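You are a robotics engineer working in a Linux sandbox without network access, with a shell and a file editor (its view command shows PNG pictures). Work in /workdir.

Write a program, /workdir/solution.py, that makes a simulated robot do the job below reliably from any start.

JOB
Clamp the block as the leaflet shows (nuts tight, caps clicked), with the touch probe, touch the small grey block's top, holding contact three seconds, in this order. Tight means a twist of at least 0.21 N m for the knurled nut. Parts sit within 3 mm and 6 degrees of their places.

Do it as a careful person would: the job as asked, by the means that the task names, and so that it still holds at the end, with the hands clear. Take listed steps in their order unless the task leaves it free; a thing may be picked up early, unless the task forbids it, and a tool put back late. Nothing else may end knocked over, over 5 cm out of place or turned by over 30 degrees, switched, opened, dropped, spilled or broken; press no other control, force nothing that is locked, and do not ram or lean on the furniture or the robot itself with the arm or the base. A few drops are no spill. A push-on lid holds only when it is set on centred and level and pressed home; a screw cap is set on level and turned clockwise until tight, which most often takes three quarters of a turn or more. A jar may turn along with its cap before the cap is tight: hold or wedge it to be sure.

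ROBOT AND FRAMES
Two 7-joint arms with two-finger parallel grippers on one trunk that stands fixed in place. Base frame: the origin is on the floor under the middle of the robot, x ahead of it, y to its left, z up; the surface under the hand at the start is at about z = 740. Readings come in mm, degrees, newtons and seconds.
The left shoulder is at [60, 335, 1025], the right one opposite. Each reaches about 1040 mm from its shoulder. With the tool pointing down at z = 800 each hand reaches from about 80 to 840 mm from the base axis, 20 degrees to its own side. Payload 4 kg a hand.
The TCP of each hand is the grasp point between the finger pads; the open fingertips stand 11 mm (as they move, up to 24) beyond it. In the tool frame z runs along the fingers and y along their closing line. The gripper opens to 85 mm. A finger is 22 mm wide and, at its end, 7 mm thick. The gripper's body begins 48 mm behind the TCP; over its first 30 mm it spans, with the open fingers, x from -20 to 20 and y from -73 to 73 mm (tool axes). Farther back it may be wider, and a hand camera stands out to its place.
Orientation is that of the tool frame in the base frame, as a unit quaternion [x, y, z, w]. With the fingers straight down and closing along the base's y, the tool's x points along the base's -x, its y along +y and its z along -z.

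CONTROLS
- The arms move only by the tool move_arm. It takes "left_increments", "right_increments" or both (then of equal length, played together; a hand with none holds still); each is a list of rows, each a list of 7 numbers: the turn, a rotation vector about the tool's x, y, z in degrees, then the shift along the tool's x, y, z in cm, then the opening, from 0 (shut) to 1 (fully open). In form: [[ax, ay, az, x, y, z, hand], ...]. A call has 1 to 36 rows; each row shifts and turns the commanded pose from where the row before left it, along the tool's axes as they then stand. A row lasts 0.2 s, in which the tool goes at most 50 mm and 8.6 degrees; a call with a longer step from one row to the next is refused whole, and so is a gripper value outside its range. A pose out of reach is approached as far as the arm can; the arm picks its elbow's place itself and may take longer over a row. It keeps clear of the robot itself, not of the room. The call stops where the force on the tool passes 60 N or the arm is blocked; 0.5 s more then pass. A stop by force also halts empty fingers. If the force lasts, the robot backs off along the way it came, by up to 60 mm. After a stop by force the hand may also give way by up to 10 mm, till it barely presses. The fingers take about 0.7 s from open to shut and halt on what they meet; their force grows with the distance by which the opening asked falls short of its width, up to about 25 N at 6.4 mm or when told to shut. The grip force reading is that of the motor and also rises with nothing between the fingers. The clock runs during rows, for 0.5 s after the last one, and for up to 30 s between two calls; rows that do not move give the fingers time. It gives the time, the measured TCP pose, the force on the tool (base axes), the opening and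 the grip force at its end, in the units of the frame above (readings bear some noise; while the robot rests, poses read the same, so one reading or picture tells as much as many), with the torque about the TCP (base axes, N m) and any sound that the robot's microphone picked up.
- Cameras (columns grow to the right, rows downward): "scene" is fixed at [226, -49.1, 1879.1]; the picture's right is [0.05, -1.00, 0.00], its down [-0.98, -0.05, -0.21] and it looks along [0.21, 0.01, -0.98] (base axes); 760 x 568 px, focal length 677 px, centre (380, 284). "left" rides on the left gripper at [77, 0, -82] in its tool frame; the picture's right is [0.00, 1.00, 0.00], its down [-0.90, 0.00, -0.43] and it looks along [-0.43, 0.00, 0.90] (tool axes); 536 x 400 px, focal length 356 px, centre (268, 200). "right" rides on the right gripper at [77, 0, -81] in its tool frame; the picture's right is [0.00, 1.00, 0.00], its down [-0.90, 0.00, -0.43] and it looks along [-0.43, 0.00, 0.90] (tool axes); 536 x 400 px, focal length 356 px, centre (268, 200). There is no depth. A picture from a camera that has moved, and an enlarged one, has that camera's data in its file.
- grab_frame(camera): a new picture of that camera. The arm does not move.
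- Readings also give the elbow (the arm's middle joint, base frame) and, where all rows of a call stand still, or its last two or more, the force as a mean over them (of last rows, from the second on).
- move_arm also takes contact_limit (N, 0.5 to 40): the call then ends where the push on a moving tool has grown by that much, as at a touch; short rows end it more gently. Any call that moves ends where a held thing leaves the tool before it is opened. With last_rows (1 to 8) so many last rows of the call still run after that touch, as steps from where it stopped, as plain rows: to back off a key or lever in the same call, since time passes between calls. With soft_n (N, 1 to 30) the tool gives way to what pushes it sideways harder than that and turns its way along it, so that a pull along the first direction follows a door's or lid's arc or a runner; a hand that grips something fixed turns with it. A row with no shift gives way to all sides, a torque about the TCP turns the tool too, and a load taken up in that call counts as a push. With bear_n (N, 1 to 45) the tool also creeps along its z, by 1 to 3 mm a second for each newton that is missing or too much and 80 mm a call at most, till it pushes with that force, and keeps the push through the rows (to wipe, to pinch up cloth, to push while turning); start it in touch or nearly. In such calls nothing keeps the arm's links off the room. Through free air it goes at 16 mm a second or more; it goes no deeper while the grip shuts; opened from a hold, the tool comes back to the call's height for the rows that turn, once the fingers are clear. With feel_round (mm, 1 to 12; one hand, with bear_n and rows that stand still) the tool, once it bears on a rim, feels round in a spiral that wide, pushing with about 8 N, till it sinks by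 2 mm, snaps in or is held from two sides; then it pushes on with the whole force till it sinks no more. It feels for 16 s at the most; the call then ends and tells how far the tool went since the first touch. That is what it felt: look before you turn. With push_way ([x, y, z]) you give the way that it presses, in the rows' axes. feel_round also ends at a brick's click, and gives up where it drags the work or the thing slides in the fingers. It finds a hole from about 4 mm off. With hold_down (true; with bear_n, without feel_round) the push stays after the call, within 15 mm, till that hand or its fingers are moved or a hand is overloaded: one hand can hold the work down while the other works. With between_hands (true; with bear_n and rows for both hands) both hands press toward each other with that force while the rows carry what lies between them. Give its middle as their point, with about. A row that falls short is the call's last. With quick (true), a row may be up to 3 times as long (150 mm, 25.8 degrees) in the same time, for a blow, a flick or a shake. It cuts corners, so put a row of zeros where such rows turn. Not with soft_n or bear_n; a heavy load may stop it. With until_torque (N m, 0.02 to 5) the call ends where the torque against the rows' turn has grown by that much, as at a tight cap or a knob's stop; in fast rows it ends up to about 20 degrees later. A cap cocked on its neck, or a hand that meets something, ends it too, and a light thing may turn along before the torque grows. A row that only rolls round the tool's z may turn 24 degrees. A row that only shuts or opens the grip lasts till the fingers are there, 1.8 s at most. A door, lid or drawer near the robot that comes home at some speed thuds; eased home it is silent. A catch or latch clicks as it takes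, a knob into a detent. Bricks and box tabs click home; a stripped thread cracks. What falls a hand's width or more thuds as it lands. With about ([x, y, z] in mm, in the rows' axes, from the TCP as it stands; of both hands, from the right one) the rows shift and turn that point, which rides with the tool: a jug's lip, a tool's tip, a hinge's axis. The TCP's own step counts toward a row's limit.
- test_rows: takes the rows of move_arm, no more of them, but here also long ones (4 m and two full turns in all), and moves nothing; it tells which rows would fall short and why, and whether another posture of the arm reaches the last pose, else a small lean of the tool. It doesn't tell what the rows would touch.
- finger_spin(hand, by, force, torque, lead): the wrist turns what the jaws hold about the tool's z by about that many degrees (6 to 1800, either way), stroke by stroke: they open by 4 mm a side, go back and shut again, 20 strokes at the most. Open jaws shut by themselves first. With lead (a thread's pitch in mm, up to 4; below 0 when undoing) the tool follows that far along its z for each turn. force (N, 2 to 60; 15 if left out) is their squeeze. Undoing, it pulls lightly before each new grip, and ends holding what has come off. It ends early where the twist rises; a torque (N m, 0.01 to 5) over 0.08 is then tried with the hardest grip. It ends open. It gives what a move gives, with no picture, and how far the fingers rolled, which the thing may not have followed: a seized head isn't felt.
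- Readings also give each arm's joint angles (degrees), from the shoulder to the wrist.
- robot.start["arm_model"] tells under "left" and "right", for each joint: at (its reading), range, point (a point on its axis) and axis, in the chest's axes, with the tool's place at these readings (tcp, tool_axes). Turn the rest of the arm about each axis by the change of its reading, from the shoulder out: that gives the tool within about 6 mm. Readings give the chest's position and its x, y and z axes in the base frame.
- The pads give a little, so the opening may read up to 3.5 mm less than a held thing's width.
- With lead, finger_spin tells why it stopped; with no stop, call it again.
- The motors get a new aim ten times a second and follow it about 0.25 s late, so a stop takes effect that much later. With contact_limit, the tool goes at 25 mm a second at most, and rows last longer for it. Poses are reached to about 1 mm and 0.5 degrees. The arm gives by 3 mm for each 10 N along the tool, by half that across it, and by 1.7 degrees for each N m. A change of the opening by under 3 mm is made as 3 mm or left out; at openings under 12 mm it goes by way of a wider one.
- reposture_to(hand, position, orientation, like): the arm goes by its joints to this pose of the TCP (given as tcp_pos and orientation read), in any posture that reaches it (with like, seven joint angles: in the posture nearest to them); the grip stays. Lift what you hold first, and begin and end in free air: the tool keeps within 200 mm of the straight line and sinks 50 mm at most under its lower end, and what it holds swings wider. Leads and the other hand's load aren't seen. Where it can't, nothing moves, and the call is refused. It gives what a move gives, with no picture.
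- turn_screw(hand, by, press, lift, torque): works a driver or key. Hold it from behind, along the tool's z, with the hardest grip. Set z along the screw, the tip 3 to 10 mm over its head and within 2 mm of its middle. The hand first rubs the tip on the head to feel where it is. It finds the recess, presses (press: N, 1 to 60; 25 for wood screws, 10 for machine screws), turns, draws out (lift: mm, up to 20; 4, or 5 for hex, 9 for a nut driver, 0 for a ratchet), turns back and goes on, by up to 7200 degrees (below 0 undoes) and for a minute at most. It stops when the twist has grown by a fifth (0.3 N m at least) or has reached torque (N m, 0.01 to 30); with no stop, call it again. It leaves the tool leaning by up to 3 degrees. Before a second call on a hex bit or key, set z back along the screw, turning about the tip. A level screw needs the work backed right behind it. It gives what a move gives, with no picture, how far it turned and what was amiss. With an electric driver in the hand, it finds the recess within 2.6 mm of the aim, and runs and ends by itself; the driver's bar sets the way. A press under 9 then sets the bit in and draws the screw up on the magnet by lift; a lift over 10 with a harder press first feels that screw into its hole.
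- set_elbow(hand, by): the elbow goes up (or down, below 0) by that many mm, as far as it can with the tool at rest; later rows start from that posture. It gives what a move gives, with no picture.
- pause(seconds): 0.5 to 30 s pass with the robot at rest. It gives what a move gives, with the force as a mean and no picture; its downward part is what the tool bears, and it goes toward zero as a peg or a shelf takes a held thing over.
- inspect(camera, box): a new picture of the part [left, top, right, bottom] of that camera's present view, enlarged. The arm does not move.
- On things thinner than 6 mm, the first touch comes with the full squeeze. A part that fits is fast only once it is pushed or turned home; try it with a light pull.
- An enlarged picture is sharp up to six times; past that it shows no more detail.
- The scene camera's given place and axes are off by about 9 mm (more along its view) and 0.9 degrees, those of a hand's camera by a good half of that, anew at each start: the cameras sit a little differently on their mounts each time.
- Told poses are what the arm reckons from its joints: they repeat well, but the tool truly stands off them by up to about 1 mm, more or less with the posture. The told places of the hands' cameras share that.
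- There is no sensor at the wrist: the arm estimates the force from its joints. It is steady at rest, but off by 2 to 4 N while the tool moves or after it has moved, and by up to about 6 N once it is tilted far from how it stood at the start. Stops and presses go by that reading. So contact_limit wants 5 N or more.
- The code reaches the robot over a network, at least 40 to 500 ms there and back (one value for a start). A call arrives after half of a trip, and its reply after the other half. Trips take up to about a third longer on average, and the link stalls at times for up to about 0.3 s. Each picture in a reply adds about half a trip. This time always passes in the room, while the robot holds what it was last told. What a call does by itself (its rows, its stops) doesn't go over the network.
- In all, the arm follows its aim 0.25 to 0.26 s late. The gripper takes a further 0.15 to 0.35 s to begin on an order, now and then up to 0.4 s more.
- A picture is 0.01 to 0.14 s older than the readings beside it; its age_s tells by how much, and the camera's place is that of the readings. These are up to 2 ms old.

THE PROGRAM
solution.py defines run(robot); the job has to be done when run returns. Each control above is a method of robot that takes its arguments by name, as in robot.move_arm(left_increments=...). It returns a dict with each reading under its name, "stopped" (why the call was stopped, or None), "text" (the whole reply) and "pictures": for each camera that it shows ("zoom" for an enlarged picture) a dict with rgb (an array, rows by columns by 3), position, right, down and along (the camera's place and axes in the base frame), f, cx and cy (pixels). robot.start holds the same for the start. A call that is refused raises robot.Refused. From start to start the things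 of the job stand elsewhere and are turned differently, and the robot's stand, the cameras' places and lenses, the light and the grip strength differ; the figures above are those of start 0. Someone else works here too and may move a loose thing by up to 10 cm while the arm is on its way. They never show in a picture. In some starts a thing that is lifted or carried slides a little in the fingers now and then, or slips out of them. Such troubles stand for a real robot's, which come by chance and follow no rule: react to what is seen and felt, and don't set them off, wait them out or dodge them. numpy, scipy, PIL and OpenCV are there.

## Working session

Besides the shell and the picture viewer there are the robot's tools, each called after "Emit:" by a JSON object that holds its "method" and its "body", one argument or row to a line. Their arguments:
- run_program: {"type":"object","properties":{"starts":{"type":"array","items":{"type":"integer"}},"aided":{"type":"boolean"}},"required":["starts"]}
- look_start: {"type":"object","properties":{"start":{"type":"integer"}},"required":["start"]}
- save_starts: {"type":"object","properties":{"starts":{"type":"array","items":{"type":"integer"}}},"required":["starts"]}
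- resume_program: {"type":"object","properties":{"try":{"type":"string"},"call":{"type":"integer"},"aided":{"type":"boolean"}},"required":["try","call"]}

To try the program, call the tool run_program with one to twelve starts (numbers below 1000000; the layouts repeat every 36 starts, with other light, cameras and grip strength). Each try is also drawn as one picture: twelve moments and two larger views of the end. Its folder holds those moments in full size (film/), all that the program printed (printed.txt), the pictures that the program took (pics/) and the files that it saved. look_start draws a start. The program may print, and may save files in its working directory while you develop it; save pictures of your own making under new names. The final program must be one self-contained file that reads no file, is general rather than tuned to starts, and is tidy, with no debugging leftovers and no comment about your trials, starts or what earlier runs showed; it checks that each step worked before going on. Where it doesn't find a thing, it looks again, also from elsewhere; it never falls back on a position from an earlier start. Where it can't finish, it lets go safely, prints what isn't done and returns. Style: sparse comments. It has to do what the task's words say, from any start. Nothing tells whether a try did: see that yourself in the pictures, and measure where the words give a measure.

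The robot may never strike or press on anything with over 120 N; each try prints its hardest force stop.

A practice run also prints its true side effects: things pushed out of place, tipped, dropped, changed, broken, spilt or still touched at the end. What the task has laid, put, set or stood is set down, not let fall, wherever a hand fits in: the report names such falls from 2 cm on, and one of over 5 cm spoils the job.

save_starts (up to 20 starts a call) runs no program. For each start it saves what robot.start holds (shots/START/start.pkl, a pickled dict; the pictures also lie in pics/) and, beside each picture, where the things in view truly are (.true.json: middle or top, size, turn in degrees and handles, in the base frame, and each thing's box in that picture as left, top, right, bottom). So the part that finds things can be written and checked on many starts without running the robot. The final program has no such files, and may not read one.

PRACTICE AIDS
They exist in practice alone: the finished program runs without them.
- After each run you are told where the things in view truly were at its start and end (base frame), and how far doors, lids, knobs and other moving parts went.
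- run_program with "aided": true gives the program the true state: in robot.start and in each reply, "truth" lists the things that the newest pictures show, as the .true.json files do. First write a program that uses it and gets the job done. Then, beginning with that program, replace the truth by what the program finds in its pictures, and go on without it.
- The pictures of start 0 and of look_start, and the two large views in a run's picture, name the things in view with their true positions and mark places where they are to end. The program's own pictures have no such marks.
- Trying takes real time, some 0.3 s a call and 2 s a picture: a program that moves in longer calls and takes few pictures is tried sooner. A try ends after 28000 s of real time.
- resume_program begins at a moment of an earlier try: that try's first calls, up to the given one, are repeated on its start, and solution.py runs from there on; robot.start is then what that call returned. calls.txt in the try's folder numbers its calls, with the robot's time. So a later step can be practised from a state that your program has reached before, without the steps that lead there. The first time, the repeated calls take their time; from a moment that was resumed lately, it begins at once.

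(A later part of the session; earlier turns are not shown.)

```bash
cd /workdir && cat src/d_plate.py src/e_fit.py; grep -n "#" final.py
```

```text
# ---------------------------------------------------------------- the fixture plate

LATTICE_SCALES = (1.0, 0.96, 1.04, 0.92, 1.08)


def dark_spots(view, grid, z):
    """How much each cell of a level grid looks like a hole, from 0 to 1."""
    light = np.log(view.level(view.light, grid, z) + 8)
    wide, core = disc(8 / grid.step).astype(np.uint8), disc(3 / grid.step)
    depth = cv2.filter2D(cv2.morphologyEx(light, cv2.MORPH_CLOSE, wide) - light, -1, core / core.sum())
    return np.clip(depth, 0, 0.6) / 0.6 * cv2.erode(view.level(view.free, grid, z), wide)


def find_plate(view):
    """The plate's pose from the lattice of its holes, and the share of holes that agree."""
    z = BENCH_Z + PLATE_THICKNESS
    grid = Grid((200, -500), (950, 600), 2.0)
    dark = dark_spots(view, grid, z)
    dark = (dark + cv2.dilate(dark, np.ones((3, 3), np.uint8))) / 2
    between = np.array([(i * PITCH, j * PITCH, 0) for i in np.arange(-1.5, 2) for j in np.arange(-2.5, 3)])
    n = int(140 / grid.step)
    best = (-1, None)
    for yaw, scale in itertools.product(np.arange(-15, 15.1, 1.5), LATTICE_SCALES):
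        lattice = np.zeros((2 * n + 1, 2 * n + 1), np.float32)
        for spots, weight in ((HOLES, 1), (between, -1)):
            cells = np.round(scale * spots @ turn(Z, yaw).T / grid.step).astype(int) + n
            lattice[cells[:, 0], cells[:, 1]] = weight / len(HOLES)
        score = cv2.filter2D(dark, -1, lattice, borderType=cv2.BORDER_CONSTANT)
        cell = np.unravel_index(score.argmax(), score.shape)
        if score[cell] > best[0]:
            best = (score[cell], pose([*grid.place(cell), z], turn(Z, yaw)))
    return best[1], best[0]


def snap_to_lattice(view, plate):
    """Where the plate's holes are for a camera that is not yet corrected: less than half a pitch from their places."""
    grid = Grid(plate[:2, 3] - 170, plate[:2, 3] + 170, 1.0)
    dark = dark_spots(view, grid, plate[2, 3])
    moves = np.array([(i, j, 0) for i in range(-16, 17) for j in range(-16, 17)])
    best = (-1, None)
    for scale, yaw in itertools.product(LATTICE_SCALES, (0, -1, 1, -2, 2)):
        places = apply(plate @ pose(rot=turn(Z, yaw)), scale * HOLES)
        cells = np.round(grid.cell(places + moves[:, None])).astype(int)
        score = dark[cells[..., 0], cells[..., 1]].sum(1)
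        if score.max() > best[0] + 0.1:
            best = (score.max(), places + moves[score > score.max() - 0.2].mean(0))
    return best[1]


def hole_pixel(view, centre):
    """Where the rim of the hole near centre is in the picture, or None if it is covered."""
    spokes, radii = circle(24), np.arange(2.0, 9.01, 0.125)
    for _ in range(3):
        pixels = view.project(centre + spokes[:, None] * radii[:, None])
        if not view.shows(pixels).all():
            return None
        profile = view.sample(pixels, view.light)
        slope = ndimage.gaussian_filter1d(profile, 5 / max(view.scale(centre), 1), axis=1, order=1)
        weight = np.maximum(slope - 0.6 * slope.max(1, keepdims=True), 0) + 1e-9
        rim = weight @ radii / weight.sum(1)
        fit = np.linalg.lstsq(np.c_[spokes[:, :2], np.ones(24)], rim, rcond=None)[0]
        centre = centre + [fit[0], fit[1], 0]
    rough = np.abs(rim - np.c_[spokes[:, :2], np.ones(24)] @ fit).max()
    if rough > 0.6 or not 0.7 < fit[2] / HOLE_RADIUS < 1.15 or profile[:, :8].mean() > 0.75 * profile[:, -8:].mean():
        return None
    return view.project(centre)


def plate_holes(view, places):
    found = [(hole, hole_pixel(view, place)) for hole, place in zip(HOLES, places)]
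    found = [(hole, pixel) for hole, pixel in found if pixel is not None]
    return np.array([f[0] for f in found]).reshape(-1, 3), np.array([f[1] for f in found]).reshape(-1, 2)


def calibrate(views, plate):
    """The camera's correction on its mount and the plate's pose, from views of the plate's holes."""
    state = np.r_[np.zeros(6), plate[:3, 3], heading(plate[:3, 0])]
    for first in (True, False):
        seen = []
        for view in views:
            view.correct(nudge(state[:6]))
            guess = pose(state[6:9], turn(Z, state[9]))
            holes, pixels = plate_holes(view, snap_to_lattice(view, guess) if first else apply(guess, HOLES))
            if len(holes) >= 6:
                seen.append((view, holes, pixels))
        if len(seen) < 4:
            return None

        def residuals(x):
            fix, where, out = nudge(x[:6]), pose(x[6:9], turn(Z, x[9])), [0.02 * x[:3]]
            for view, holes, pixels in seen:
                view.correct(fix)
                out.append(((view.project(apply(where, holes)) - pixels) / view.scale(x[6:9])).ravel())
            return np.concatenate(out)
        result = least_squares(residuals, state, loss="soft_l1", f_scale=0.4)
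        state = result.x
    if np.std(result.fun) > 0.7:
        return None
    return nudge(state[:6]), pose(state[6:9], turn(Z, state[9]))


def plate_error(view, plate):
    """How far from its place the plate's holes appear in a view, or None if too few show."""
    holes, pixels = plate_holes(view, apply(plate, HOLES))
    if len(holes) < 3:
        return None
    points = apply(plate, holes)

    def residuals(move):
        return np.r_[((view.project(points + move) - pixels) / view.scale(points)[:, None]).ravel(), 0.2 * move[2]]
    return least_squares(residuals, np.zeros(3), loss="soft_l1", f_scale=0.2).x


# ---------------------------------------------------------------- fitting shapes to pictures

LOOSE = (20, 20, 20, 30, 30, 30)
LEVEL = (20, 20, 20, 0, 0, 30)
STANDING = (20, 20, 0.03, 0, 0, 30)


def edge_lines(view, where, edges):
    """Points, pixels, picture normals and lengths as seen, of edge samples."""
    points = apply(where, edges[:, :3])
    pixels = view.project(points)
    along = view.project(points + 0.1 * edges[:, 3:6] @ where[:3, :3].T) - pixels
    size = np.linalg.norm(along, axis=1) + 1e-9
    normals = along[:, ::-1] * [1, -1] / size[:, None]
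    return points, pixels, normals, edges[:, 12] * size * 10 / view.scale(points)


def unhidden(points, view, others):
    clear = view.shows(view.project(points))
    if others and len(points):
        centre = points.mean(0)
        sight, spread = unit(centre - view.eye), np.linalg.norm(points - centre, axis=1).max()
        middles = np.array([other.middle for other in others]) - view.eye
        for other, off in zip(others, np.linalg.norm(np.cross(middles, sight), axis=1)):
            if off < other.shape.radius + spread:
                clear &= ~other.blocks(points - 0.7 * sight, view.eye)
    return clear


def edge_offsets(view, pixels, normals, reach, soft):
    """For each edge sample, how many pixels along its normal the picture's edge lies, and its strength."""
    step = max(0.5, reach / 12)
    span = np.arange(-np.ceil(reach / step) - 3, np.ceil(reach / step) + 4) * step
    profile = view.sample(pixels[:, None] + normals[:, None] * span[:, None], view.contrast)
    slope = ndimage.gaussian_filter1d(profile, max(1.0, soft / step), axis=1, order=1)
    strength = np.linalg.norm(slope, axis=2) * max(step, soft)
    inner = strength[:, 1:-1]
    peaks = (inner >= strength[:, :-2]) & (inner > strength[:, 2:])
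    worth = peaks * inner * np.exp(-(span[1:-1] / reach) ** 2)
    at, rows = worth.argmax(1) + 1, np.arange(len(pixels))
    before, top, after = strength[rows, at - 1], strength[rows, at], strength[rows, at + 1]
    shift = np.clip(0.5 * (before - after) / np.minimum(before - 2 * top + after, -1e-6), -0.5, 0.5)
    return span[at] + shift * step, top * peaks[rows, at - 1]


def refine(thing, views, others=(), reaches=(3, 2, 1.2, 0.7, 0.5), slack=LOOSE, axes=np.eye(3)):
    """The pose that lays the thing's edges on those of the pictures.

    slack tells how far its middle may go along the given axes and how far it may turn about them.
    """
    shape, where, moved = thing.shape, thing.pose, np.zeros(6)
    prior = 1 / np.maximum(slack, 1e-3) ** 2
    views = [view.around(thing.middle, shape.radius + 8) for view in views]
    for reach in reaches:
        middle, rows = apply(where, shape.middle), []
        for view in views:
            edges = shape.seen_from(apply(inverse(where), view.eye))[0]
            points, pixels, normals, lengths = edge_lines(view, where, edges)
            scale = view.scale(middle)
            offsets, strength = edge_offsets(view, pixels, normals, max(2.0, reach * scale), view.softness)
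            planes = np.c_[normals, np.sum(normals * (view.centre - pixels), 1) / view.f] @ view.pose[:3, :3].T
            error = 0.1 + 0.5 / scale
            faintness = 1 + (0.03 / (strength + 1e-6)) ** 2
            weights = unhidden(points, view, others) * lengths * edges[:, 13] / shape.spacing / faintness
            rows.append(np.c_[planes @ axes, np.radians(np.cross(points - middle, planes)) @ axes,
                              offsets / view.scale(points), weights / error ** 2,
                              np.full(len(points), max(0.4 * reach, 0.6 / scale))])
        rows = np.concatenate(rows)
        jacobian, offsets, weights, tolerance = rows[:, :6], *rows[:, 6:].T
        step = np.zeros(6)
        for widen in (2, 1.4, 1, 1):
            trust = weights / (1 + ((offsets - jacobian @ step) / (widen * tolerance)) ** 2) ** 2 / 4
            step = np.linalg.solve(jacobian.T * trust @ jacobian + np.diag(prior),
                                   jacobian.T @ (trust * offsets) - prior * moved)
        moved += step
        where = pose(middle + axes @ step[:3], from_rotvec(axes @ step[3:])) @ shifted(where, -middle)
    return Thing(shape, where)


class Witness:
    """One picture's evidence for a shape near a point, with edges blurred for a search in steps of that many mm.

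    Of a shaded thing, as between the fingers, the lightness tells nothing.
    """

    WAYS = np.array([[np.cos(a), np.sin(a)] for a in np.arange(8) * np.pi / 4], np.float32)

    def __init__(self, view, shape, point, reach, step=0.0, shaded=False):
        self.shape, self.rough = shape, step > 0
        self.view = view = view.around(point, shape.radius + reach, 2.4 / step if step else min(2.0, 90 / shape.radius))
        ways = view.edge_ways(max(0.7, 0.7 * step * view.scale(point)))
        edges = (np.tensordot(self.WAYS, ways, 1) - np.float32(0.3)) * view.free
        colours = [SHADED.get(colour, colour) for colour in shape.colours] if shaded else shape.colours
        layers = np.concatenate([edges, [view.evidence(colour) for colour in colours], [view.free]])
        self.margin = int(2 * reach * view.scale(point)) + 2
        self.layers = np.pad(layers, [(0, 0)] + [(2 * self.margin,) * 2] * 2)

    def template(self, where, others=()):
        """The layers, places and weights of the shape's samples, with the shape at where."""
        view, shape = self.view, self.shape
        sight = unit(view.eye - apply(where, shape.middle)) @ where[:3, :3]
        edges, faces = (shape.seen_along(tuple(np.round(sight * 8))) if self.rough
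                        else shape.seen_from(apply(inverse(where), view.eye)))
        if others:
            edges, faces = (rows[unhidden(apply(where, rows[:, :3]), view, others)] for rows in (edges, faces))
        _, pixels, normals, lengths = edge_lines(view, where, edges)
        ways = np.round(np.arctan2(normals[:, 1], normals[:, 0]) * 8 / np.pi) % 8
        areas = np.maximum(faces[:, 3:6] @ sight, 0) * 2.5 * shape.spacing ** 2 / shape.radius
        pixels = np.concatenate([pixels, view.project(apply(where, faces[:, :3]))])
        pixels = np.round(np.clip(pixels, -self.margin, view.size + self.margin - 1)) + 2 * self.margin
        return (np.concatenate([ways, 8 + faces[:, 6]]).astype(int), (pixels @ [1, self.layers.shape[2]]).astype(int),
                np.concatenate([lengths * edges[:, 13], areas]).astype(np.float32))

    def shifts(self, point, moves):
        """The unlike shifts in the layers that some moves from point make, and which of them each move makes."""
        shifts = self.view.project(point + moves) - self.view.project(point)
        shifts = np.round(np.clip(shifts, -self.margin, self.margin))
        return np.unique((shifts @ [1, self.layers.shape[2]]).astype(int), return_inverse=True)

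    def weigh(self, where, shifts, same):
        """The evidence, in mm of edge, for the shape at where after each move."""
        layers, places, weights = self.template(where)
        return (self.layers.take(layers * self.layers[0].size + places + shifts[:, None]) @ weights)[same]

    def verdict(self, where, others):
        """The evidence for the shape at where, and the most there could be."""
        layers, places, weights = self.template(where, others)
        return (self.layers.take(layers * self.layers[0].size + places) @ weights,
                self.layers[-1].take(places) @ (weights * np.where(layers < 8, 0.7, 1)))


def best_views(views, point, radius, count):
    """The views that show most of the place round point, from ways as different as can be."""
    rim = point + radius * np.r_[circle(8), [[0, 0, 0]] * 4]
    worth = {view: view.shows(view.project(rim)).mean() * min(view.scale(point), 2) ** 0.5 for view in views}
    chosen = []
    while len(chosen) < count and worth and max(worth.values()) > 0.1:
        chosen.append(max(worth, key=worth.get))
        del worth[chosen[-1]]
        for view in worth:
            worth[view] *= min(1, 0.3 + angle(view.eye - point, chosen[-1].eye - point) / 30)
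    return chosen


def judge(thing, witnesses, others=()):
    score, most = np.sum([witness.verdict(thing.pose, others) for witness in witnesses], 0)
    thing.match, thing.score = score / (most + thing.shape.radius), score / len(witnesses)
    return thing


def scan(shape, views, point, rotations, spread, step, allowed=None):
    """For each rotation the best of the allowed places for the shape's middle near point, the likeliest first."""
    witnesses = [Witness(view, shape, point, max(spread) + 2, step) for view in views]
    moves = np.stack(np.meshgrid(*[np.arange(-(r // step), r // step + 1) * step for r in spread]), -1).reshape(-1, 3)
    moves = moves[allowed(point + moves)] if allowed else moves
    shifts = [witness.shifts(point, moves) for witness in witnesses]
    found = []
    for rot in rotations if len(moves) else []:
        where = pose(point - rot @ shape.middle, rot)
        score = sum(witness.weigh(where, *shift) for witness, shift in zip(witnesses, shifts)) / len(views)
        found.append(Thing(shape, shifted(where, moves[score.argmax()])))
        found[-1].score = score.max()
    return likeliest(found)


def likeliest(things):
    return sorted(things, key=lambda thing: -thing.score)


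def unlike(things, count, degrees, distance=np.inf):
    """The first so many things that differ from each other by that turn or that distance."""
    kept = []
    for thing in things:
        if len(kept) < count and all(turned(thing.shape, thing.pose, other.pose) > degrees
                                     or np.linalg.norm(thing.middle - other.middle) > distance for other in kept):
            kept.append(thing)
    return kept


def levelled(thing):
    """The thing turned about its middle so that its z is plumb."""
    up = Z if thing.tilt < 90 else -Z
    return Thing(thing.shape, pose(thing.middle, swing(thing.pose[:3, 2], up)) @ shifted(thing.pose, -thing.middle))


def polish(guesses, views, tries, ground, others=(), reach=4.0):
    """The best of some unlike guesses once refined; a thing is likelier to stand level and to rest on the ground."""
    shape, fits = guesses[0].shape, []
    witnesses = [Witness(view, shape, guesses[0].middle, 16) for view in views]
    parts = [witness.view for witness in witnesses]
    reaches = np.array([1, 0.7, 0.5, 0.35, 0.25]) * reach

    def enter(thing, bonus):
        judge(thing, witnesses, others)
        credit = bonus - 0.04 * np.clip(abs(ground.under(thing)) - 1.5, 0, 8)
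        thing.score += credit * abs(thing.score)
        thing.match += credit * abs(thing.match)
        fits.append(thing)
    for guess in unlike(guesses, tries, 32):
        if abs(guess.pose[2, 2]) > 0.85:
            level = refine(levelled(guess), parts, others, reaches[:3], LEVEL)
            drop = ground.under(level)
            if abs(drop) < 9:
                enter(refine(Thing(shape, shifted(level.pose, -drop * Z)), parts, others, reaches[1:], STANDING), 0.08)
            if abs(drop) > 2:
                enter(level, 0.04)
        if abs(guess.pose[2, 2]) < 0.999 or shape.turns:
            enter(refine(guess, parts, others, reaches), 0.0)
    best = likeliest(fits)[0]
    return best.moved(-ground.under(best) * Z) if -2 < ground.under(best) < 0 else best


def turned(shape, one, other):
    """The angle between two poses of a shape, its symmetries aside."""
    if shape.turns == 0:
        between = angle(one[:3, 2], other[:3, 2])
        return min(between, 180 - between) if shape in (BUSH, WASHER) else between
    return min(apart(one @ pose(rot=turn(Z, 360 * k / shape.turns)), other)[1] for k in range(shape.turns))


@lru_cache(maxsize=None)
def attitudes(shape):
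    """Rotations from which a fit finds any way that the shape may lie."""
    if shape is PROBE:
        return [turn(Z, yaw) @ turn(Y, 90 + pitch) @ turn(Z, roll)
                for yaw in range(0, 360, 12) for pitch in (0, -15, 15) for roll in (0, 90)]
    if shape.turns:
        leans = [np.eye(3)] + [turn(axis, 13 * way) for axis in (X, Y) for way in (-1, 1)] * (shape in (BLOCK, STRAP))
        return [turn(Z, yaw) @ lean for yaw in range(0, 360 // shape.turns, 10) for lean in leans]
    rings = [(0, 1), (25, 8), (48, 14), (72, 20), (90, 24), (110, 16), (132, 12), (155, 8), (180, 1)]
    rings = rings[:5] if shape in (BUSH, WASHER) else rings
    return [turn(Z, 360 * k / count) @ turn(Y, tilt) for tilt, count in rings for k in range(count)]


@lru_cache(maxsize=None)
def tumbles(shape):
    """Rotations near to any way that a large part may have fallen."""
    tilts = np.arange(0, 91 if shape is COPPER else 181, 18)
    rolls = np.arange(0, 360 / shape.turns, 60 if shape is PROBE else 18)
    return [turn(Z, yaw) @ turn(Y, tilt) @ turn(Z, roll - yaw) for tilt in tilts for roll in rolls
            for yaw in np.linspace(0, 360, max(1, round(20 * np.sin(np.radians(tilt)))), endpoint=False)]


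def wobbles(rot, degrees):
    """A rotation, and that rotation turned either way about each axis."""
    return [from_rotvec(np.array(by)) @ rot for by in itertools.product((0, -degrees, degrees), repeat=3)]
105:# ---------------------------------------------------------------- shapes
294:# ---------------------------------------------------------------- pictures
551:# ---------------------------------------------------------------- the fixture plate
664:# ---------------------------------------------------------------- fitting shapes to pictures
912:# ---------------------------------------------------------------- the gripper
949:# ---------------------------------------------------------------- arms
1158:# ---------------------------------------------------------------- what is on the bench
1488:# ---------------------------------------------------------------- grips and plans
1772:# ---------------------------------------------------------------- moving about and looking
2003:# ---------------------------------------------------------------- handling parts
2235:# ---------------------------------------------------------------- the job
```

Emit:
{"method": "run_program", "body": {
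  "starts": [801,814,827,840,853,866,879,892,905,918],
  "aided": false
}}

```text
start 801: the program ran to its end; ended at 1546 s after 706 calls; force stops 0; side effects: none; picture: runs/033_start801/film.png
truly, at the start (base frame, mm): locating pin middle [493.0, -68.0, 760.0], turned 138.0 degrees; locating pin middle [435.0, 27.0, 760.0], turned -167.0 degrees; locating pin middle [751.0, 253.0, 760.0], turned -94.0 degrees; locating pin middle [730.0, 133.0, 760.0], turned 29.0 degrees; copper chill plate middle [565.0, -237.0, 755.0], turned -91.0 degrees; small grey block middle [678.0, -291.0, 773.0], turned 83.0 degrees; heel post middle [702.0, 274.0, 753.0], turned -62.0 degrees; brass bush middle [736.0, 6.0, 746.0], turned 140.0 degrees; small strap clamp middle [392.0, -60.0, 746.0], turned -144.0 degrees; thick washer middle [614.0, 151.0, 767.0], turned 90.0 degrees; heel post middle [396.0, 159.0, 753.0], turned 138.0 degrees; brass bush middle [553.0, 120.0, 749.0], turned 57.0 degrees; small strap clamp middle [826.0, -275.0, 746.0], turned 152.0 degrees; thick washer middle [614.0, 197.0, 767.0], turned 90.0 degrees; knurled nut middle [726.0, 187.0, 748.0], turned -148.0 degrees; spatter cap middle [487.0, 34.0, 748.0], turned 39.0 degrees
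truly, at the end (base frame, mm): locating pin middle [630.0, 15.0, 763.0], turned 153.0 degrees; locating pin middle [630.0, -55.0, 763.0], turned -139.0 degrees; locating pin middle [560.0, 15.0, 763.0], turned -1.0 degrees; copper chill plate middle [595.0, -19.0, 761.0], turned -90.0 degrees; small grey block middle [595.0, -19.0, 795.0], turned 90.0 degrees; heel post middle [595.0, 85.0, 756.0], turned -122.0 degrees; brass bush middle [595.0, 50.0, 764.0], turned 78.0 degrees; small strap clamp middle [595.0, 57.0, 776.0], turned 90.0 degrees; thick washer middle [595.0, -89.0, 784.0], turned 61.0 degrees; heel post middle [595.0, -125.0, 756.0], turned 153.0 degrees; small strap clamp middle [594.0, -97.0, 776.0], turned -90.0 degrees; thick washer middle [595.0, 50.0, 784.0], turned 61.0 degrees; knurled nut middle [595.0, -90.0, 794.0], turned 110.0 degrees; spatter cap middle [595.0, -90.0, 815.0], turned -147.0 degrees; touch probe middle [714.0, -66.0, 753.0], turned -180.0 degrees; orange hose middle [462.0, -503.0, 744.0]
Setback: touch probe: slipped out of the hand

start 814: the program ran to its end; ended at 1689 s after 685 calls; force stops 0; side effects: none; picture: runs/033_start814/film.png
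truly, at the start (base frame, mm): locating pin middle [383.0, 388.0, 760.0], turned 124.0 degrees; locating pin middle [753.0, 204.0, 760.0], turned -8.0 degrees; locating pin middle [654.0, 450.0, 760.0], turned -69.0 degrees; locating pin middle [370.0, 221.0, 760.0], turned -73.0 degrees; copper chill plate middle [535.0, -138.0, 755.0], turned -90.0 degrees; small grey block middle [653.0, -175.0, 780.0], turned 14.0 degrees; heel post middle [437.0, 284.0, 753.0], turned 51.0 degrees; brass bush middle [730.0, 54.0, 746.0], turned -69.0 degrees; small strap clamp middle [384.0, -83.0, 746.0], turned 162.0 degrees; thick washer middle [614.0, 251.0, 767.0], turned 90.0 degrees; heel post middle [452.0, 466.0, 753.0], turned -19.0 degrees; brass bush middle [564.0, 309.0, 764.0], turned -104.0 degrees; small strap clamp middle [722.0, -129.0, 746.0], turned 39.0 degrees; thick washer middle [614.0, 297.0, 767.0], turned 90.0 degrees; knurled nut middle [431.0, 173.0, 748.0], turned 62.0 degrees; spatter cap middle [704.0, -38.0, 748.0], turned 64.0 degrees
truly, at the end (base frame, mm): locating pin middle [630.0, 115.0, 763.0], turned -98.0 degrees; copper chill plate middle [595.0, 80.0, 761.0], turned -90.0 degrees; small grey block middle [595.0, 80.0, 795.0], turned 90.0 degrees; small strap clamp middle [595.0, 157.0, 776.0], turned 89.0 degrees; heel post middle [595.0, 185.0, 756.0], turned -94.0 degrees; thick washer middle [595.0, 150.0, 784.0], turned 89.0 degrees; knurled nut middle [595.0, 150.0, 794.0], turned 12.0 degrees; spatter cap middle [595.0, 150.0, 815.0], turned 147.0 degrees; touch probe middle [388.0, 48.0, 753.0], turned -45.0 degrees; powder hopper middle [585.0, 470.0, 788.0], turned -90.0 degrees; black hose middle [462.0, -447.0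, 744.0]; orange hose middle [462.0, -403.0, 744.0]; yellow hose middle [462.0, -359.0, 744.0]; black hose plug middle [610.0, -447.0, 747.0], turned 90.0 degrees; orange hose plug middle [610.0, -403.0, 747.0], turned 90.0 degrees; black hose plug middle [314.0, -447.0, 747.0], turned 90.0 degrees
Setback: spatter cap: the fingers did not close on it

start 827: the program ran to its end; ended at 1472 s after 648 calls; force stops 0; side effects: none; picture: runs/033_start827/film.png
truly, at the start (base frame, mm): locating pin middle [436.0, 3.0, 760.0], turned 92.0 degrees; locating pin middle [401.0, 303.0, 760.0], turned 167.0 degrees; locating pin middle [836.0, 243.0, 760.0], turned -49.0 degrees; locating pin middle [490.0, 234.0, 760.0], turned -76.0 degrees; copper chill plate middle [535.0, -188.0, 755.0], turned -90.0 degrees; small grey block middle [647.0, -268.0, 774.0], turned -155.0 degrees; heel post middle [411.0, 141.0, 753.0], turned 24.0 degrees; brass bush middle [442.0, 260.0, 746.0], turned 56.0 degrees; small strap clamp middle [469.0, -73.0, 746.0], turned 97.0 degrees; thick washer middle [614.0, 201.0, 767.0], turned 90.0 degrees; heel post middle [735.0, 112.0, 753.0], turned 167.0 degrees; brass bush middle [707.0, 52.0, 746.0], turned -174.0 degrees; small strap clamp middle [694.0, -147.0, 746.0], turned -81.0 degrees; thick washer middle [614.0, 247.0, 767.0], turned 90.0 degrees; knurled nut middle [516.0, 26.0, 766.0], turned 68.0 degrees; spatter cap middle [650.0, 1.0, 766.0], turned -126.0 degrees
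truly, at the end (base frame, mm): locating pin middle [560.0, 65.0, 763.0], turned 92.0 degrees; locating pin middle [630.0, -5.0, 763.0], turned 123.0 degrees; locating pin middle [560.0, -5.0, 763.0], turned -124.0 degrees; locating pin middle [630.0, 65.0, 763.0], turned -90.0 degrees; copper chill plate middle [595.0, 31.0, 761.0], turned -90.0 degrees; small grey block middle [595.0, 30.0, 795.0], turned -90.0 degrees; heel post middle [595.0, 136.0, 756.0], turned -4.0 degrees; small strap clamp middle [595.0, 107.0, 776.0], turned 90.0 degrees; small strap clamp middle [595.0, -46.0, 776.0], turned -91.0 degrees; thick washer middle [595.0, -40.0, 784.0], turned 61.0 degrees; knurled nut middle [595.0, 100.0, 794.0], turned -4.0 degrees; spatter cap middle [595.0, -40.0, 815.0], turned -124.0 degrees; knurled nut middle [595.0, -40.0, 793.0], turned 92.0 degrees; spatter cap middle [595.0, 100.0, 815.0], turned 39.0 degrees; touch probe middle [381.0, -144.0, 753.0], turned -139.0 degrees; powder hopper middle [585.0, 420.0, 788.0], turned -90.0 degrees

start 840: the program ran to its end; ended at 1398 s after 725 calls; force stops 0; side effects: none; picture: runs/033_start840/film.png
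truly, at the start (base frame, mm): locating pin middle [350.0, -118.0, 760.0], turned 116.0 degrees; locating pin middle [758.0, 285.0, 760.0], turned -147.0 degrees; locating pin middle [447.0, 81.0, 760.0], turned -54.0 degrees; locating pin middle [629.0, 118.0, 760.0], turned -166.0 degrees; copper chill plate middle [485.0, -238.0, 755.0], turned -90.0 degrees; small grey block middle [630.0, -224.0, 779.0], turned -163.0 degrees; heel post middle [463.0, -159.0, 748.0], turned -130.0 degrees; brass bush middle [510.0, 231.0, 764.0], turned 9.0 degrees; small strap clamp middle [663.0, -117.0, 746.0], turned 75.0 degrees; thick washer middle [564.0, 151.0, 767.0], turned 90.0 degrees; heel post middle [688.0, -15.0, 753.0], turned 70.0 degrees; brass bush middle [390.0, 237.0, 746.0], turned 10.0 degrees; small strap clamp middle [642.0, -380.0, 746.0], turned -72.0 degrees; thick washer middle [564.0, 197.0, 767.0], turned 90.0 degrees; knurled nut middle [411.0, 135.0, 748.0], turned 66.0 degrees; spatter cap middle [578.0, -111.0, 766.0], turned 40.0 degrees
truly, at the end (base frame, mm): locating pin middle [510.0, -55.0, 763.0], turned 126.0 degrees; locating pin middle [510.0, 15.0, 763.0], turned 168.0 degrees; locating pin middle [580.0, 16.0, 763.0], turned -54.0 degrees; locating pin middle [580.0, -55.0, 763.0], turned 167.0 degrees; copper chill plate middle [546.0, -19.0, 761.0], turned -90.0 degrees; small grey block middle [545.0, -20.0, 795.0], turned -90.0 degrees; heel post middle [546.0, -125.0, 756.0], turned 104.0 degrees; small strap clamp middle [546.0, -97.0, 776.0], turned -90.0 degrees; thick washer middle [545.0, -90.0, 784.0], turned 65.0 degrees; heel post middle [545.0, 85.0, 756.0], turned 110.0 degrees; brass bush middle [545.0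, 50.0, 764.0], turned -5.0 degrees; small strap clamp middle [545.0, 58.0, 776.0], turned 90.0 degrees; thick washer middle [545.0, 50.0, 784.0], turned 60.0 degrees; knurled nut middle [545.0, 50.0, 794.0], turned -8.0 degrees; spatter cap middle [545.0, 50.0, 815.0], turned 95.0 degrees; knurled nut middle [545.0, -90.0, 794.0], turned 28.0 degrees
Setback: locating pin: slipped out of the hand
Setback: knurled nut: slipped out of the hand

start 853: the program ran to its end; ended at 1391 s after 634 calls; force stops 0; side effects: none; picture: runs/033_start853/film.png
truly, at the start (base frame, mm): locating pin middle [727.0, 385.0, 760.0], turned 161.0 degrees; locating pin middle [442.0, 14.0, 760.0], turned 120.0 degrees; locating pin middle [644.0, 141.0, 760.0], turned -166.0 degrees; locating pin middle [672.0, 254.0, 760.0], turned -46.0 degrees; copper chill plate middle [485.0, -138.0, 755.0], turned -90.0 degrees; small grey block middle [620.0, -180.0, 777.0], turned -147.0 degrees; heel post middle [516.0, -59.0, 748.0], turned -61.0 degrees; brass bush middle [510.0, 279.0, 764.0], turned -145.0 degrees; small strap clamp middle [654.0, -7.0, 746.0], turned -96.0 degrees; thick washer middle [564.0, 251.0, 767.0], turned 90.0 degrees; heel post middle [439.0, 157.0, 753.0], turned -40.0 degrees; brass bush middle [561.0, 157.0, 764.0], turned -65.0 degrees; small strap clamp middle [301.0, -215.0, 746.0], turned 84.0 degrees; thick washer middle [564.0, 297.0, 767.0], turned 90.0 degrees; knurled nut middle [543.0, 368.0, 766.0], turned 88.0 degrees; spatter cap middle [442.0, 308.0, 748.0], turned -87.0 degrees
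truly, at the end (base frame, mm): locating pin middle [580.0, 45.0, 763.0], turned 116.0 degrees; locating pin middle [510.0, 115.0, 763.0], turned 121.0 degrees; locating pin middle [580.0, 115.0, 763.0], turned 179.0 degrees; locating pin middle [510.0, 45.0, 763.0], turned -61.0 degrees; copper chill plate middle [545.0, 80.0, 761.0], turned -90.0 degrees; small grey block middle [545.0, 81.0, 795.0], turned -90.0 degrees; heel post middle [545.0, -25.0, 756.0], turned 145.0 degrees; small strap clamp middle [546.0, 3.0, 776.0], turned -90.0 degrees; thick washer middle [545.0, 11.0, 784.0], turned 62.0 degrees; small strap clamp middle [545.0, 157.0, 776.0], turned 90.0 degrees; thick washer middle [545.0, 150.0, 784.0], turned 90.0 degrees; knurled nut middle [545.0, 10.0, 793.0], turned -24.0 degrees; spatter cap middle [545.0, 10.0, 815.0], turned -51.0 degrees; knurled nut middle [545.0, 150.0, 793.0], turned -131.0 degrees; spatter cap middle [545.0, 150.0, 815.0], turned 91.0 degrees; touch probe middle [330.0, 0.0, 753.0], turned 130.0 degrees

start 866: the program ran to its end; ended at 1200 s after 590 calls; force stops 0; side effects: none; picture: runs/033_start866/film.png
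truly, at the start (base frame, mm): locating pin middle [455.0, 261.0, 760.0], turned 11.0 degrees; locating pin middle [490.0, 90.0, 760.0], turned -9.0 degrees; locating pin middle [700.0, 215.0, 760.0], turned -177.0 degrees; locating pin middle [437.0, 186.0, 760.0], turned -166.0 degrees; copper chill plate middle [603.0, -138.0, 755.0], turned -87.0 degrees; small grey block middle [476.0, -29.0, 771.0], turned 19.0 degrees; heel post middle [747.0, 18.0, 753.0], turned -126.0 degrees; brass bush middle [684.0, 135.0, 764.0], turned 49.0 degrees; small strap clamp middle [749.0, -201.0, 746.0], turned 124.0 degrees; thick washer middle [664.0, 251.0, 767.0], turned 90.0 degrees; heel post middle [470.0, 382.0, 753.0], turned -20.0 degrees; brass bush middle [531.0, 146.0, 746.0], turned -121.0 degrees; small strap clamp middle [770.0, -110.0, 746.0], turned 164.0 degrees; thick washer middle [664.0, 297.0, 767.0], turned 90.0 degrees; knurled nut middle [677.0, 38.0, 766.0], turned -154.0 degrees; spatter cap middle [497.0, 255.0, 748.0], turned -33.0 degrees
truly, at the end (base frame, mm): locating pin middle [610.0, 45.0, 763.0], turned -4.0 degrees; locating pin middle [680.0, 115.0, 763.0], turned 6.0 degrees; locating pin middle [680.0, 45.0, 763.0], turned 153.0 degrees; locating pin middle [610.0, 115.0, 763.0], turned -151.0 degrees; copper chill plate middle [645.0, 81.0, 761.0], turned -90.0 degrees; small grey block middle [646.0, 80.0, 795.0], turned -90.0 degrees; small strap clamp middle [646.0, 3.0, 776.0], turned -90.0 degrees; small strap clamp middle [645.0, 157.0, 776.0], turned 90.0 degrees; knurled nut middle [645.0, 10.0, 793.0], turned 80.0 degrees; spatter cap middle [645.0, 150.0, 815.0], turned -32.0 degrees; knurled nut middle [645.0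, 150.0, 793.0], turned -24.0 degrees; spatter cap middle [645.0, 10.0, 815.0], turned -6.0 degrees; touch probe middle [456.0, -149.0, 753.0], turned 142.0 degrees; black hose middle [512.0, -447.0, 744.0]; powder hopper middle [635.0, 470.0, 788.0], turned -90.0 degrees; orange hose middle [512.0, -403.0, 744.0]

start 879: the program ran to its end; ended at 1284 s after 649 calls; force stops 0; side effects: none; picture: runs/033_start879/film.png
truly, at the start (base frame, mm): locating pin middle [420.0, 12.0, 748.0], turned -91.0 degrees; locating pin middle [447.0, 193.0, 760.0], turned 120.0 degrees; locating pin middle [289.0, 293.0, 760.0], turned -107.0 degrees; locating pin middle [700.0, 309.0, 760.0], turned 14.0 degrees; copper chill plate middle [487.0, -138.0, 755.0], turned -87.0 degrees; small grey block middle [666.0, 59.0, 771.0], turned 91.0 degrees; heel post middle [439.0, 401.0, 753.0], turned -66.0 degrees; brass bush middle [662.0, 319.0, 746.0], turned -120.0 degrees; small strap clamp middle [351.0, 121.0, 746.0], turned -134.0 degrees; thick washer middle [564.0, 251.0, 767.0], turned 90.0 degrees; heel post middle [402.0, 148.0, 753.0], turned 105.0 degrees; brass bush middle [484.0, 371.0, 764.0], turned 174.0 degrees; small strap clamp middle [700.0, -157.0, 746.0], turned 20.0 degrees; thick washer middle [564.0, 297.0, 767.0], turned 90.0 degrees; knurled nut middle [513.0, 305.0, 766.0], turned -58.0 degrees; spatter cap middle [592.0, 51.0, 766.0], turned 15.0 degrees
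truly, at the end (base frame, mm): locating pin middle [510.0, 46.0, 763.0], turned 79.0 degrees; locating pin middle [580.0, 45.0, 763.0], turned 90.0 degrees; locating pin middle [510.0, 115.0, 763.0], turned -137.0 degrees; locating pin middle [580.0, 116.0, 763.0], turned -16.0 degrees; copper chill plate middle [546.0, 81.0, 761.0], turned -90.0 degrees; small grey block middle [545.0, 80.0, 795.0], turned 90.0 degrees; heel post middle [545.0, 185.0, 756.0], turned -126.0 degrees; small strap clamp middle [545.0, 4.0, 776.0], turned -90.0 degrees; thick washer middle [545.0, 11.0, 784.0], turned 63.0 degrees; heel post middle [545.0, -25.0, 756.0], turned 12.0 degrees; brass bush middle [545.0, 10.0, 764.0], turned 146.0 degrees; small strap clamp middle [544.0, 157.0, 776.0], turned 90.0 degrees; thick washer middle [545.0, 150.0, 784.0], turned 89.0 degrees; knurled nut middle [545.0, 10.0, 794.0], turned 167.0 degrees; spatter cap middle [545.0, 150.0, 815.0], turned 29.0 degrees; knurled nut middle [545.0, 150.0, 793.0], turned -176.0 degrees

start 892: the program ran to its end; ended at 1499 s after 784 calls; force stops 0; side effects: none; picture: runs/033_start892/film.png
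truly, at the start (base frame, mm): locating pin middle [537.0, -46.0, 760.0], turned -86.0 degrees; locating pin middle [459.0, 154.0, 760.0], turned 51.0 degrees; locating pin middle [506.0, 20.0, 760.0], turned 129.0 degrees; locating pin middle [522.0, 103.0, 748.0], turned 92.0 degrees; copper chill plate middle [585.0, -238.0, 755.0], turned -90.0 degrees; small grey block middle [699.0, -349.0, 773.0], turned 85.0 degrees; heel post middle [762.0, 24.0, 753.0], turned 90.0 degrees; brass bush middle [705.0, 372.0, 746.0], turned -89.0 degrees; small strap clamp middle [449.0, -134.0, 746.0], turned -172.0 degrees; thick washer middle [664.0, 151.0, 767.0], turned 90.0 degrees; heel post middle [800.0, 66.0, 753.0], turned -140.0 degrees; brass bush middle [578.0, 191.0, 764.0], turned -171.0 degrees; small strap clamp middle [484.0, -265.0, 746.0], turned -139.0 degrees; thick washer middle [664.0, 197.0, 767.0], turned 90.0 degrees; knurled nut middle [673.0, -54.0, 766.0], turned -56.0 degrees; spatter cap middle [651.0, -102.0, 766.0], turned -166.0 degrees
truly, at the end (base frame, mm): locating pin middle [610.0, 15.0, 763.0], turned 37.0 degrees; locating pin middle [610.0, -55.0, 763.0], turned -41.0 degrees; copper chill plate middle [646.0, -19.0, 761.0], turned -90.0 degrees; small grey block middle [645.0, -19.0, 795.0], turned 90.0 degrees; heel post middle [645.0, 85.0, 756.0], turned 45.0 degrees; small strap clamp middle [645.0, 57.0, 776.0], turned 91.0 degrees; thick washer middle [645.0, -89.0, 784.0], turned 80.0 degrees; small strap clamp middle [645.0, -96.0, 776.0], turned -90.0 degrees; thick washer middle [645.0, 50.0, 784.0], turned 60.0 degrees; knurled nut middle [645.0, 50.0, 793.0], turned -107.0 degrees; spatter cap middle [645.0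, -90.0, 815.0], turned -77.0 degrees; knurled nut middle [645.0, -90.0, 794.0], turned 167.0 degrees; spatter cap middle [645.0, 50.0, 815.0], turned -133.0 degrees; touch probe middle [861.0, -344.0, 753.0], turned -13.0 degrees; yellow hose middle [512.0, -459.0, 744.0]; orange hose middle [512.0, -503.0, 744.0]
Setback: knurled nut: slipped out of the hand

start 905: the program ran to its end; ended at 1479 s after 674 calls; force stops 0; side effects: none; picture: runs/033_start905/film.png
truly, at the start (base frame, mm): locating pin middle [366.0, 348.0, 760.0], turned -43.0 degrees; locating pin middle [670.0, 317.0, 760.0], turned -31.0 degrees; locating pin middle [408.0, 254.0, 760.0], turned -85.0 degrees; locating pin middle [712.0, 215.0, 760.0], turned 48.0 degrees; copper chill plate middle [535.0, -238.0, 755.0], turned -90.0 degrees; small grey block middle [464.0, -292.0, 771.0], turned -94.0 degrees; heel post middle [767.0, 253.0, 753.0], turned 165.0 degrees; brass bush middle [663.0, 183.0, 764.0], turned -37.0 degrees; small strap clamp middle [391.0, -59.0, 746.0], turned -157.0 degrees; thick washer middle [614.0, 151.0, 767.0], turned 90.0 degrees; heel post middle [473.0, 141.0, 753.0], turned -176.0 degrees; brass bush middle [473.0, 47.0, 746.0], turned -36.0 degrees; small strap clamp middle [763.0, -318.0, 746.0], turned 7.0 degrees; thick washer middle [614.0, 197.0, 767.0], turned 90.0 degrees; knurled nut middle [621.0, 34.0, 766.0], turned 136.0 degrees; spatter cap middle [534.0, 363.0, 748.0], turned -83.0 degrees
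truly, at the end (base frame, mm): locating pin middle [560.0, -55.0, 763.0], turned 12.0 degrees; locating pin middle [630.0, 15.0, 763.0], turned -61.0 degrees; locating pin middle [560.0, 15.0, 763.0], turned -114.0 degrees; locating pin middle [630.0, -55.0, 763.0], turned 18.0 degrees; copper chill plate middle [596.0, -19.0, 761.0], turned -90.0 degrees; small grey block middle [596.0, -20.0, 795.0], turned -90.0 degrees; small strap clamp middle [596.0, 57.0, 776.0], turned 89.0 degrees; thick washer middle [595.0, -90.0, 784.0], turned 64.0 degrees; heel post middle [595.0, 85.0, 756.0], turned 153.0 degrees; brass bush middle [595.0, -89.0, 764.0], turned -51.0 degrees; small strap clamp middle [595.0, -96.0, 776.0], turned -90.0 degrees; thick washer middle [595.0, 50.0, 784.0], turned 63.0 degrees; knurled nut middle [595.0, 50.0, 794.0], turned 65.0 degrees; spatter cap middle [595.0, -90.0, 815.0], turned -7.0 degrees; knurled nut middle [595.0, -90.0, 794.0], turned -113.0 degrees; spatter cap middle [595.0, 50.0, 815.0], turned -49.0 degrees
Setback: grey block: not home
Setback: grey block: stuck
Setback: spatter cap: not where it was

start 918: the program ran to its end; ended at 1226 s after 586 calls; force stops 0; side effects: none; picture: runs/033_start918/film.png
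truly, at the start (base frame, mm): locating pin middle [468.0, 154.0, 748.0], turned 92.0 degrees; locating pin middle [498.0, 462.0, 760.0], turned 47.0 degrees; locating pin middle [372.0, 166.0, 760.0], turned 142.0 degrees; locating pin middle [679.0, 222.0, 757.0], turned 36.0 degrees; copper chill plate middle [535.0, -138.0, 755.0], turned -90.0 degrees; small grey block middle [666.0, -113.0, 778.0], turned -69.0 degrees; heel post middle [704.0, 65.0, 753.0], turned -22.0 degrees; brass bush middle [558.0, 367.0, 764.0], turned -129.0 degrees; small strap clamp middle [463.0, -20.0, 746.0], turned -139.0 degrees; thick washer middle [614.0, 251.0, 767.0], turned 90.0 degrees; heel post middle [737.0, 172.0, 753.0], turned -10.0 degrees; brass bush middle [662.0, 296.0, 764.0], turned 139.0 degrees; small strap clamp middle [796.0, -112.0, 746.0], turned 170.0 degrees; thick washer middle [614.0, 297.0, 767.0], turned 90.0 degrees; knurled nut middle [585.0, 102.0, 766.0], turned 76.0 degrees; spatter cap middle [725.0, 397.0, 748.0], turned -137.0 degrees
truly, at the end (base frame, mm): locating pin middle [560.0, 45.0, 763.0], turned 170.0 degrees; locating pin middle [630.0, 115.0, 763.0], turned 15.0 degrees; locating pin middle [630.0, 45.0, 763.0], turned 126.0 degrees; locating pin middle [560.0, 115.0, 763.0], turned 75.0 degrees; copper chill plate middle [595.0, 82.0, 761.0], turned -90.0 degrees; small grey block middle [596.0, 80.0, 795.0], turned -90.0 degrees; heel post middle [595.0, -24.0, 756.0], turned -97.0 degrees; brass bush middle [595.0, 10.0, 764.0], turned 121.0 degrees; small strap clamp middle [595.0, 157.0, 776.0], turned 90.0 degrees; thick washer middle [595.0, 10.0, 784.0], turned 63.0 degrees; heel post middle [595.0, 185.0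, 756.0], turned -54.0 degrees; small strap clamp middle [595.0, 4.0, 776.0], turned -90.0 degrees; thick washer middle [595.0, 150.0, 784.0], turned 90.0 degrees; knurled nut middle [595.0, 150.0, 794.0], turned 49.0 degrees; spatter cap middle [595.0, 10.0, 815.0], turned -169.0 degrees; knurled nut middle [595.0, 10.0, 794.0], turned 63.0 degrees
```

```bash
cd /workdir && cat endsheet.py proof.py && python3 endsheet.py 033 && python3 proof.py 033
```

```text
import sys,glob,os
from PIL import Image,ImageDraw
runs=sorted(glob.glob(f'runs/{sys.argv[1]}_*'))
tiles=[]
for r in runs:
    ps=sorted(glob.glob(r+'/pics/*.png'),key=lambda f:int(os.path.basename(f).split('_')[0]))
    wide=[p for p in ps if 'zoom' not in p][-1]
    im=Image.open(wide).convert('RGB'); ImageDraw.Draw(im).text((4,4),r[5:]+' '+os.path.basename(wide),fill=(255,255,0)); tiles.append(im)
W=3; H=(len(tiles)+W-1)//W
sheet=Image.new('RGB',(536*W,400*H))
for i,t in enumerate(tiles): sheet.paste(t,(536*(i%W),400*(i//W)))
sheet.save('v/a.png')
for r in runs:
    L=[l.split() for l in open(r+'/calls.txt')]
    spins=[l[1] for l in L if l[3]=='finger_spin']
    seq=''.join('p' if l[3]=='pause' else '.' for l in L)
    i=seq.rfind('ppppp'); 
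    print(r,'spins',len(spins),'pauses',seq.count('p'),'hold',float(L[i+4][1])-float(L[i][1]) if i>0 else None, 'first-pause after last spin',float(L[seq.find('p')][1])>float(spins[-1]))
"""per run: last close-up on each stud's cap seat, and the last pictures (probe display)"""
import sys,glob,os,json,numpy as np
from PIL import Image,ImageDraw
rows=[]
for r in sorted(glob.glob(f'runs/{sys.argv[1]}_*')):
    ps=sorted(glob.glob(r+'/pics/*zoom.png'),key=lambda f:int(os.path.basename(f).split('_')[0]))
    cams=[]
    for p in ps:
        j=json.load(open(p[:-4]+'.json')); j=j.get('camera',j) if isinstance(j.get('camera'),dict) else j
        w,h=Image.open(p).size
        d=np.array(j['along'])*j['f']+np.array(j['right'])*(w/2-j['cx'])+np.array(j['down'])*(h/2-j['cy'])
        o=np.array(j['position']); cams.append((o+d*(815-o[2])/d[2],o,j['f']))
    n=int(r.split('start')[1])
    best=None
    for px in (545,645):
        for py in (-20,30,80,130):
            hits=[[i for i,(c,o,f) in enumerate(cams) if np.hypot(c[0]-px,c[1]-py-s)<9 and o[2]<980 and f>900] for s in (70,-70)]
            sc=min(map(len,hits))
            if best is None or sc>best[0]: best=(sc,hits)
    pick=[ps[h[-1]] if h else ps[0] for h in best[1]]
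    def yellow(p):
        a=np.array(Image.open(p).convert('RGB')).astype(int); return ((a[...,0]>120)&(a[...,1]>100)&(a[...,2]<a[...,1]*0.45)).mean()
    rows.append((n,pick+ps[-3:-1]))
W,H=200,150
sheet=Image.new('RGB',(W*8,H*((len(rows)+1)//2)))
for k,(n,pp) in enumerate(rows):
    for i,p in enumerate(pp):
        im=Image.open(p).convert('RGB').resize((W,H),Image.LANCZOS); ImageDraw.Draw(im).text((3,3),f'{n} '+os.path.basename(p)[:-9],fill=(255,0,0)); sheet.paste(im,(W*(i+4*(k%2)),H*(k//2)))
sheet.save('v/b.png')
runs/033_start801 spins 6 pauses 10 hold 7.100000000000136 first-pause after last spin True
runs/033_start814 spins 6 pauses 9 hold 8.0 first-pause after last spin True
runs/033_start827 spins 6 pauses 10 hold 7.2000000000000455 first-pause after last spin True
runs/033_start840 spins 6 pauses 9 hold 6.2999999999999545 first-pause after last spin True
runs/033_start853 spins 6 pauses 9 hold 7.099999999999909 first-pause after last spin True
runs/033_start866 spins 6 pauses 8 hold 6.399999999999864 first-pause after last spin True
runs/033_start879 spins 6 pauses 9 hold 6.2000000000000455 first-pause after last spin True
runs/033_start892 spins 6 pauses 7 hold 6.2000000000000455 first-pause after last spin True
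runs/033_start905 spins 6 pauses 10 hold 7.400000000000091 first-pause after last spin True
runs/033_start918 spins 6 pauses 10 hold 6.2999999999999545 first-pause after last spin True
```

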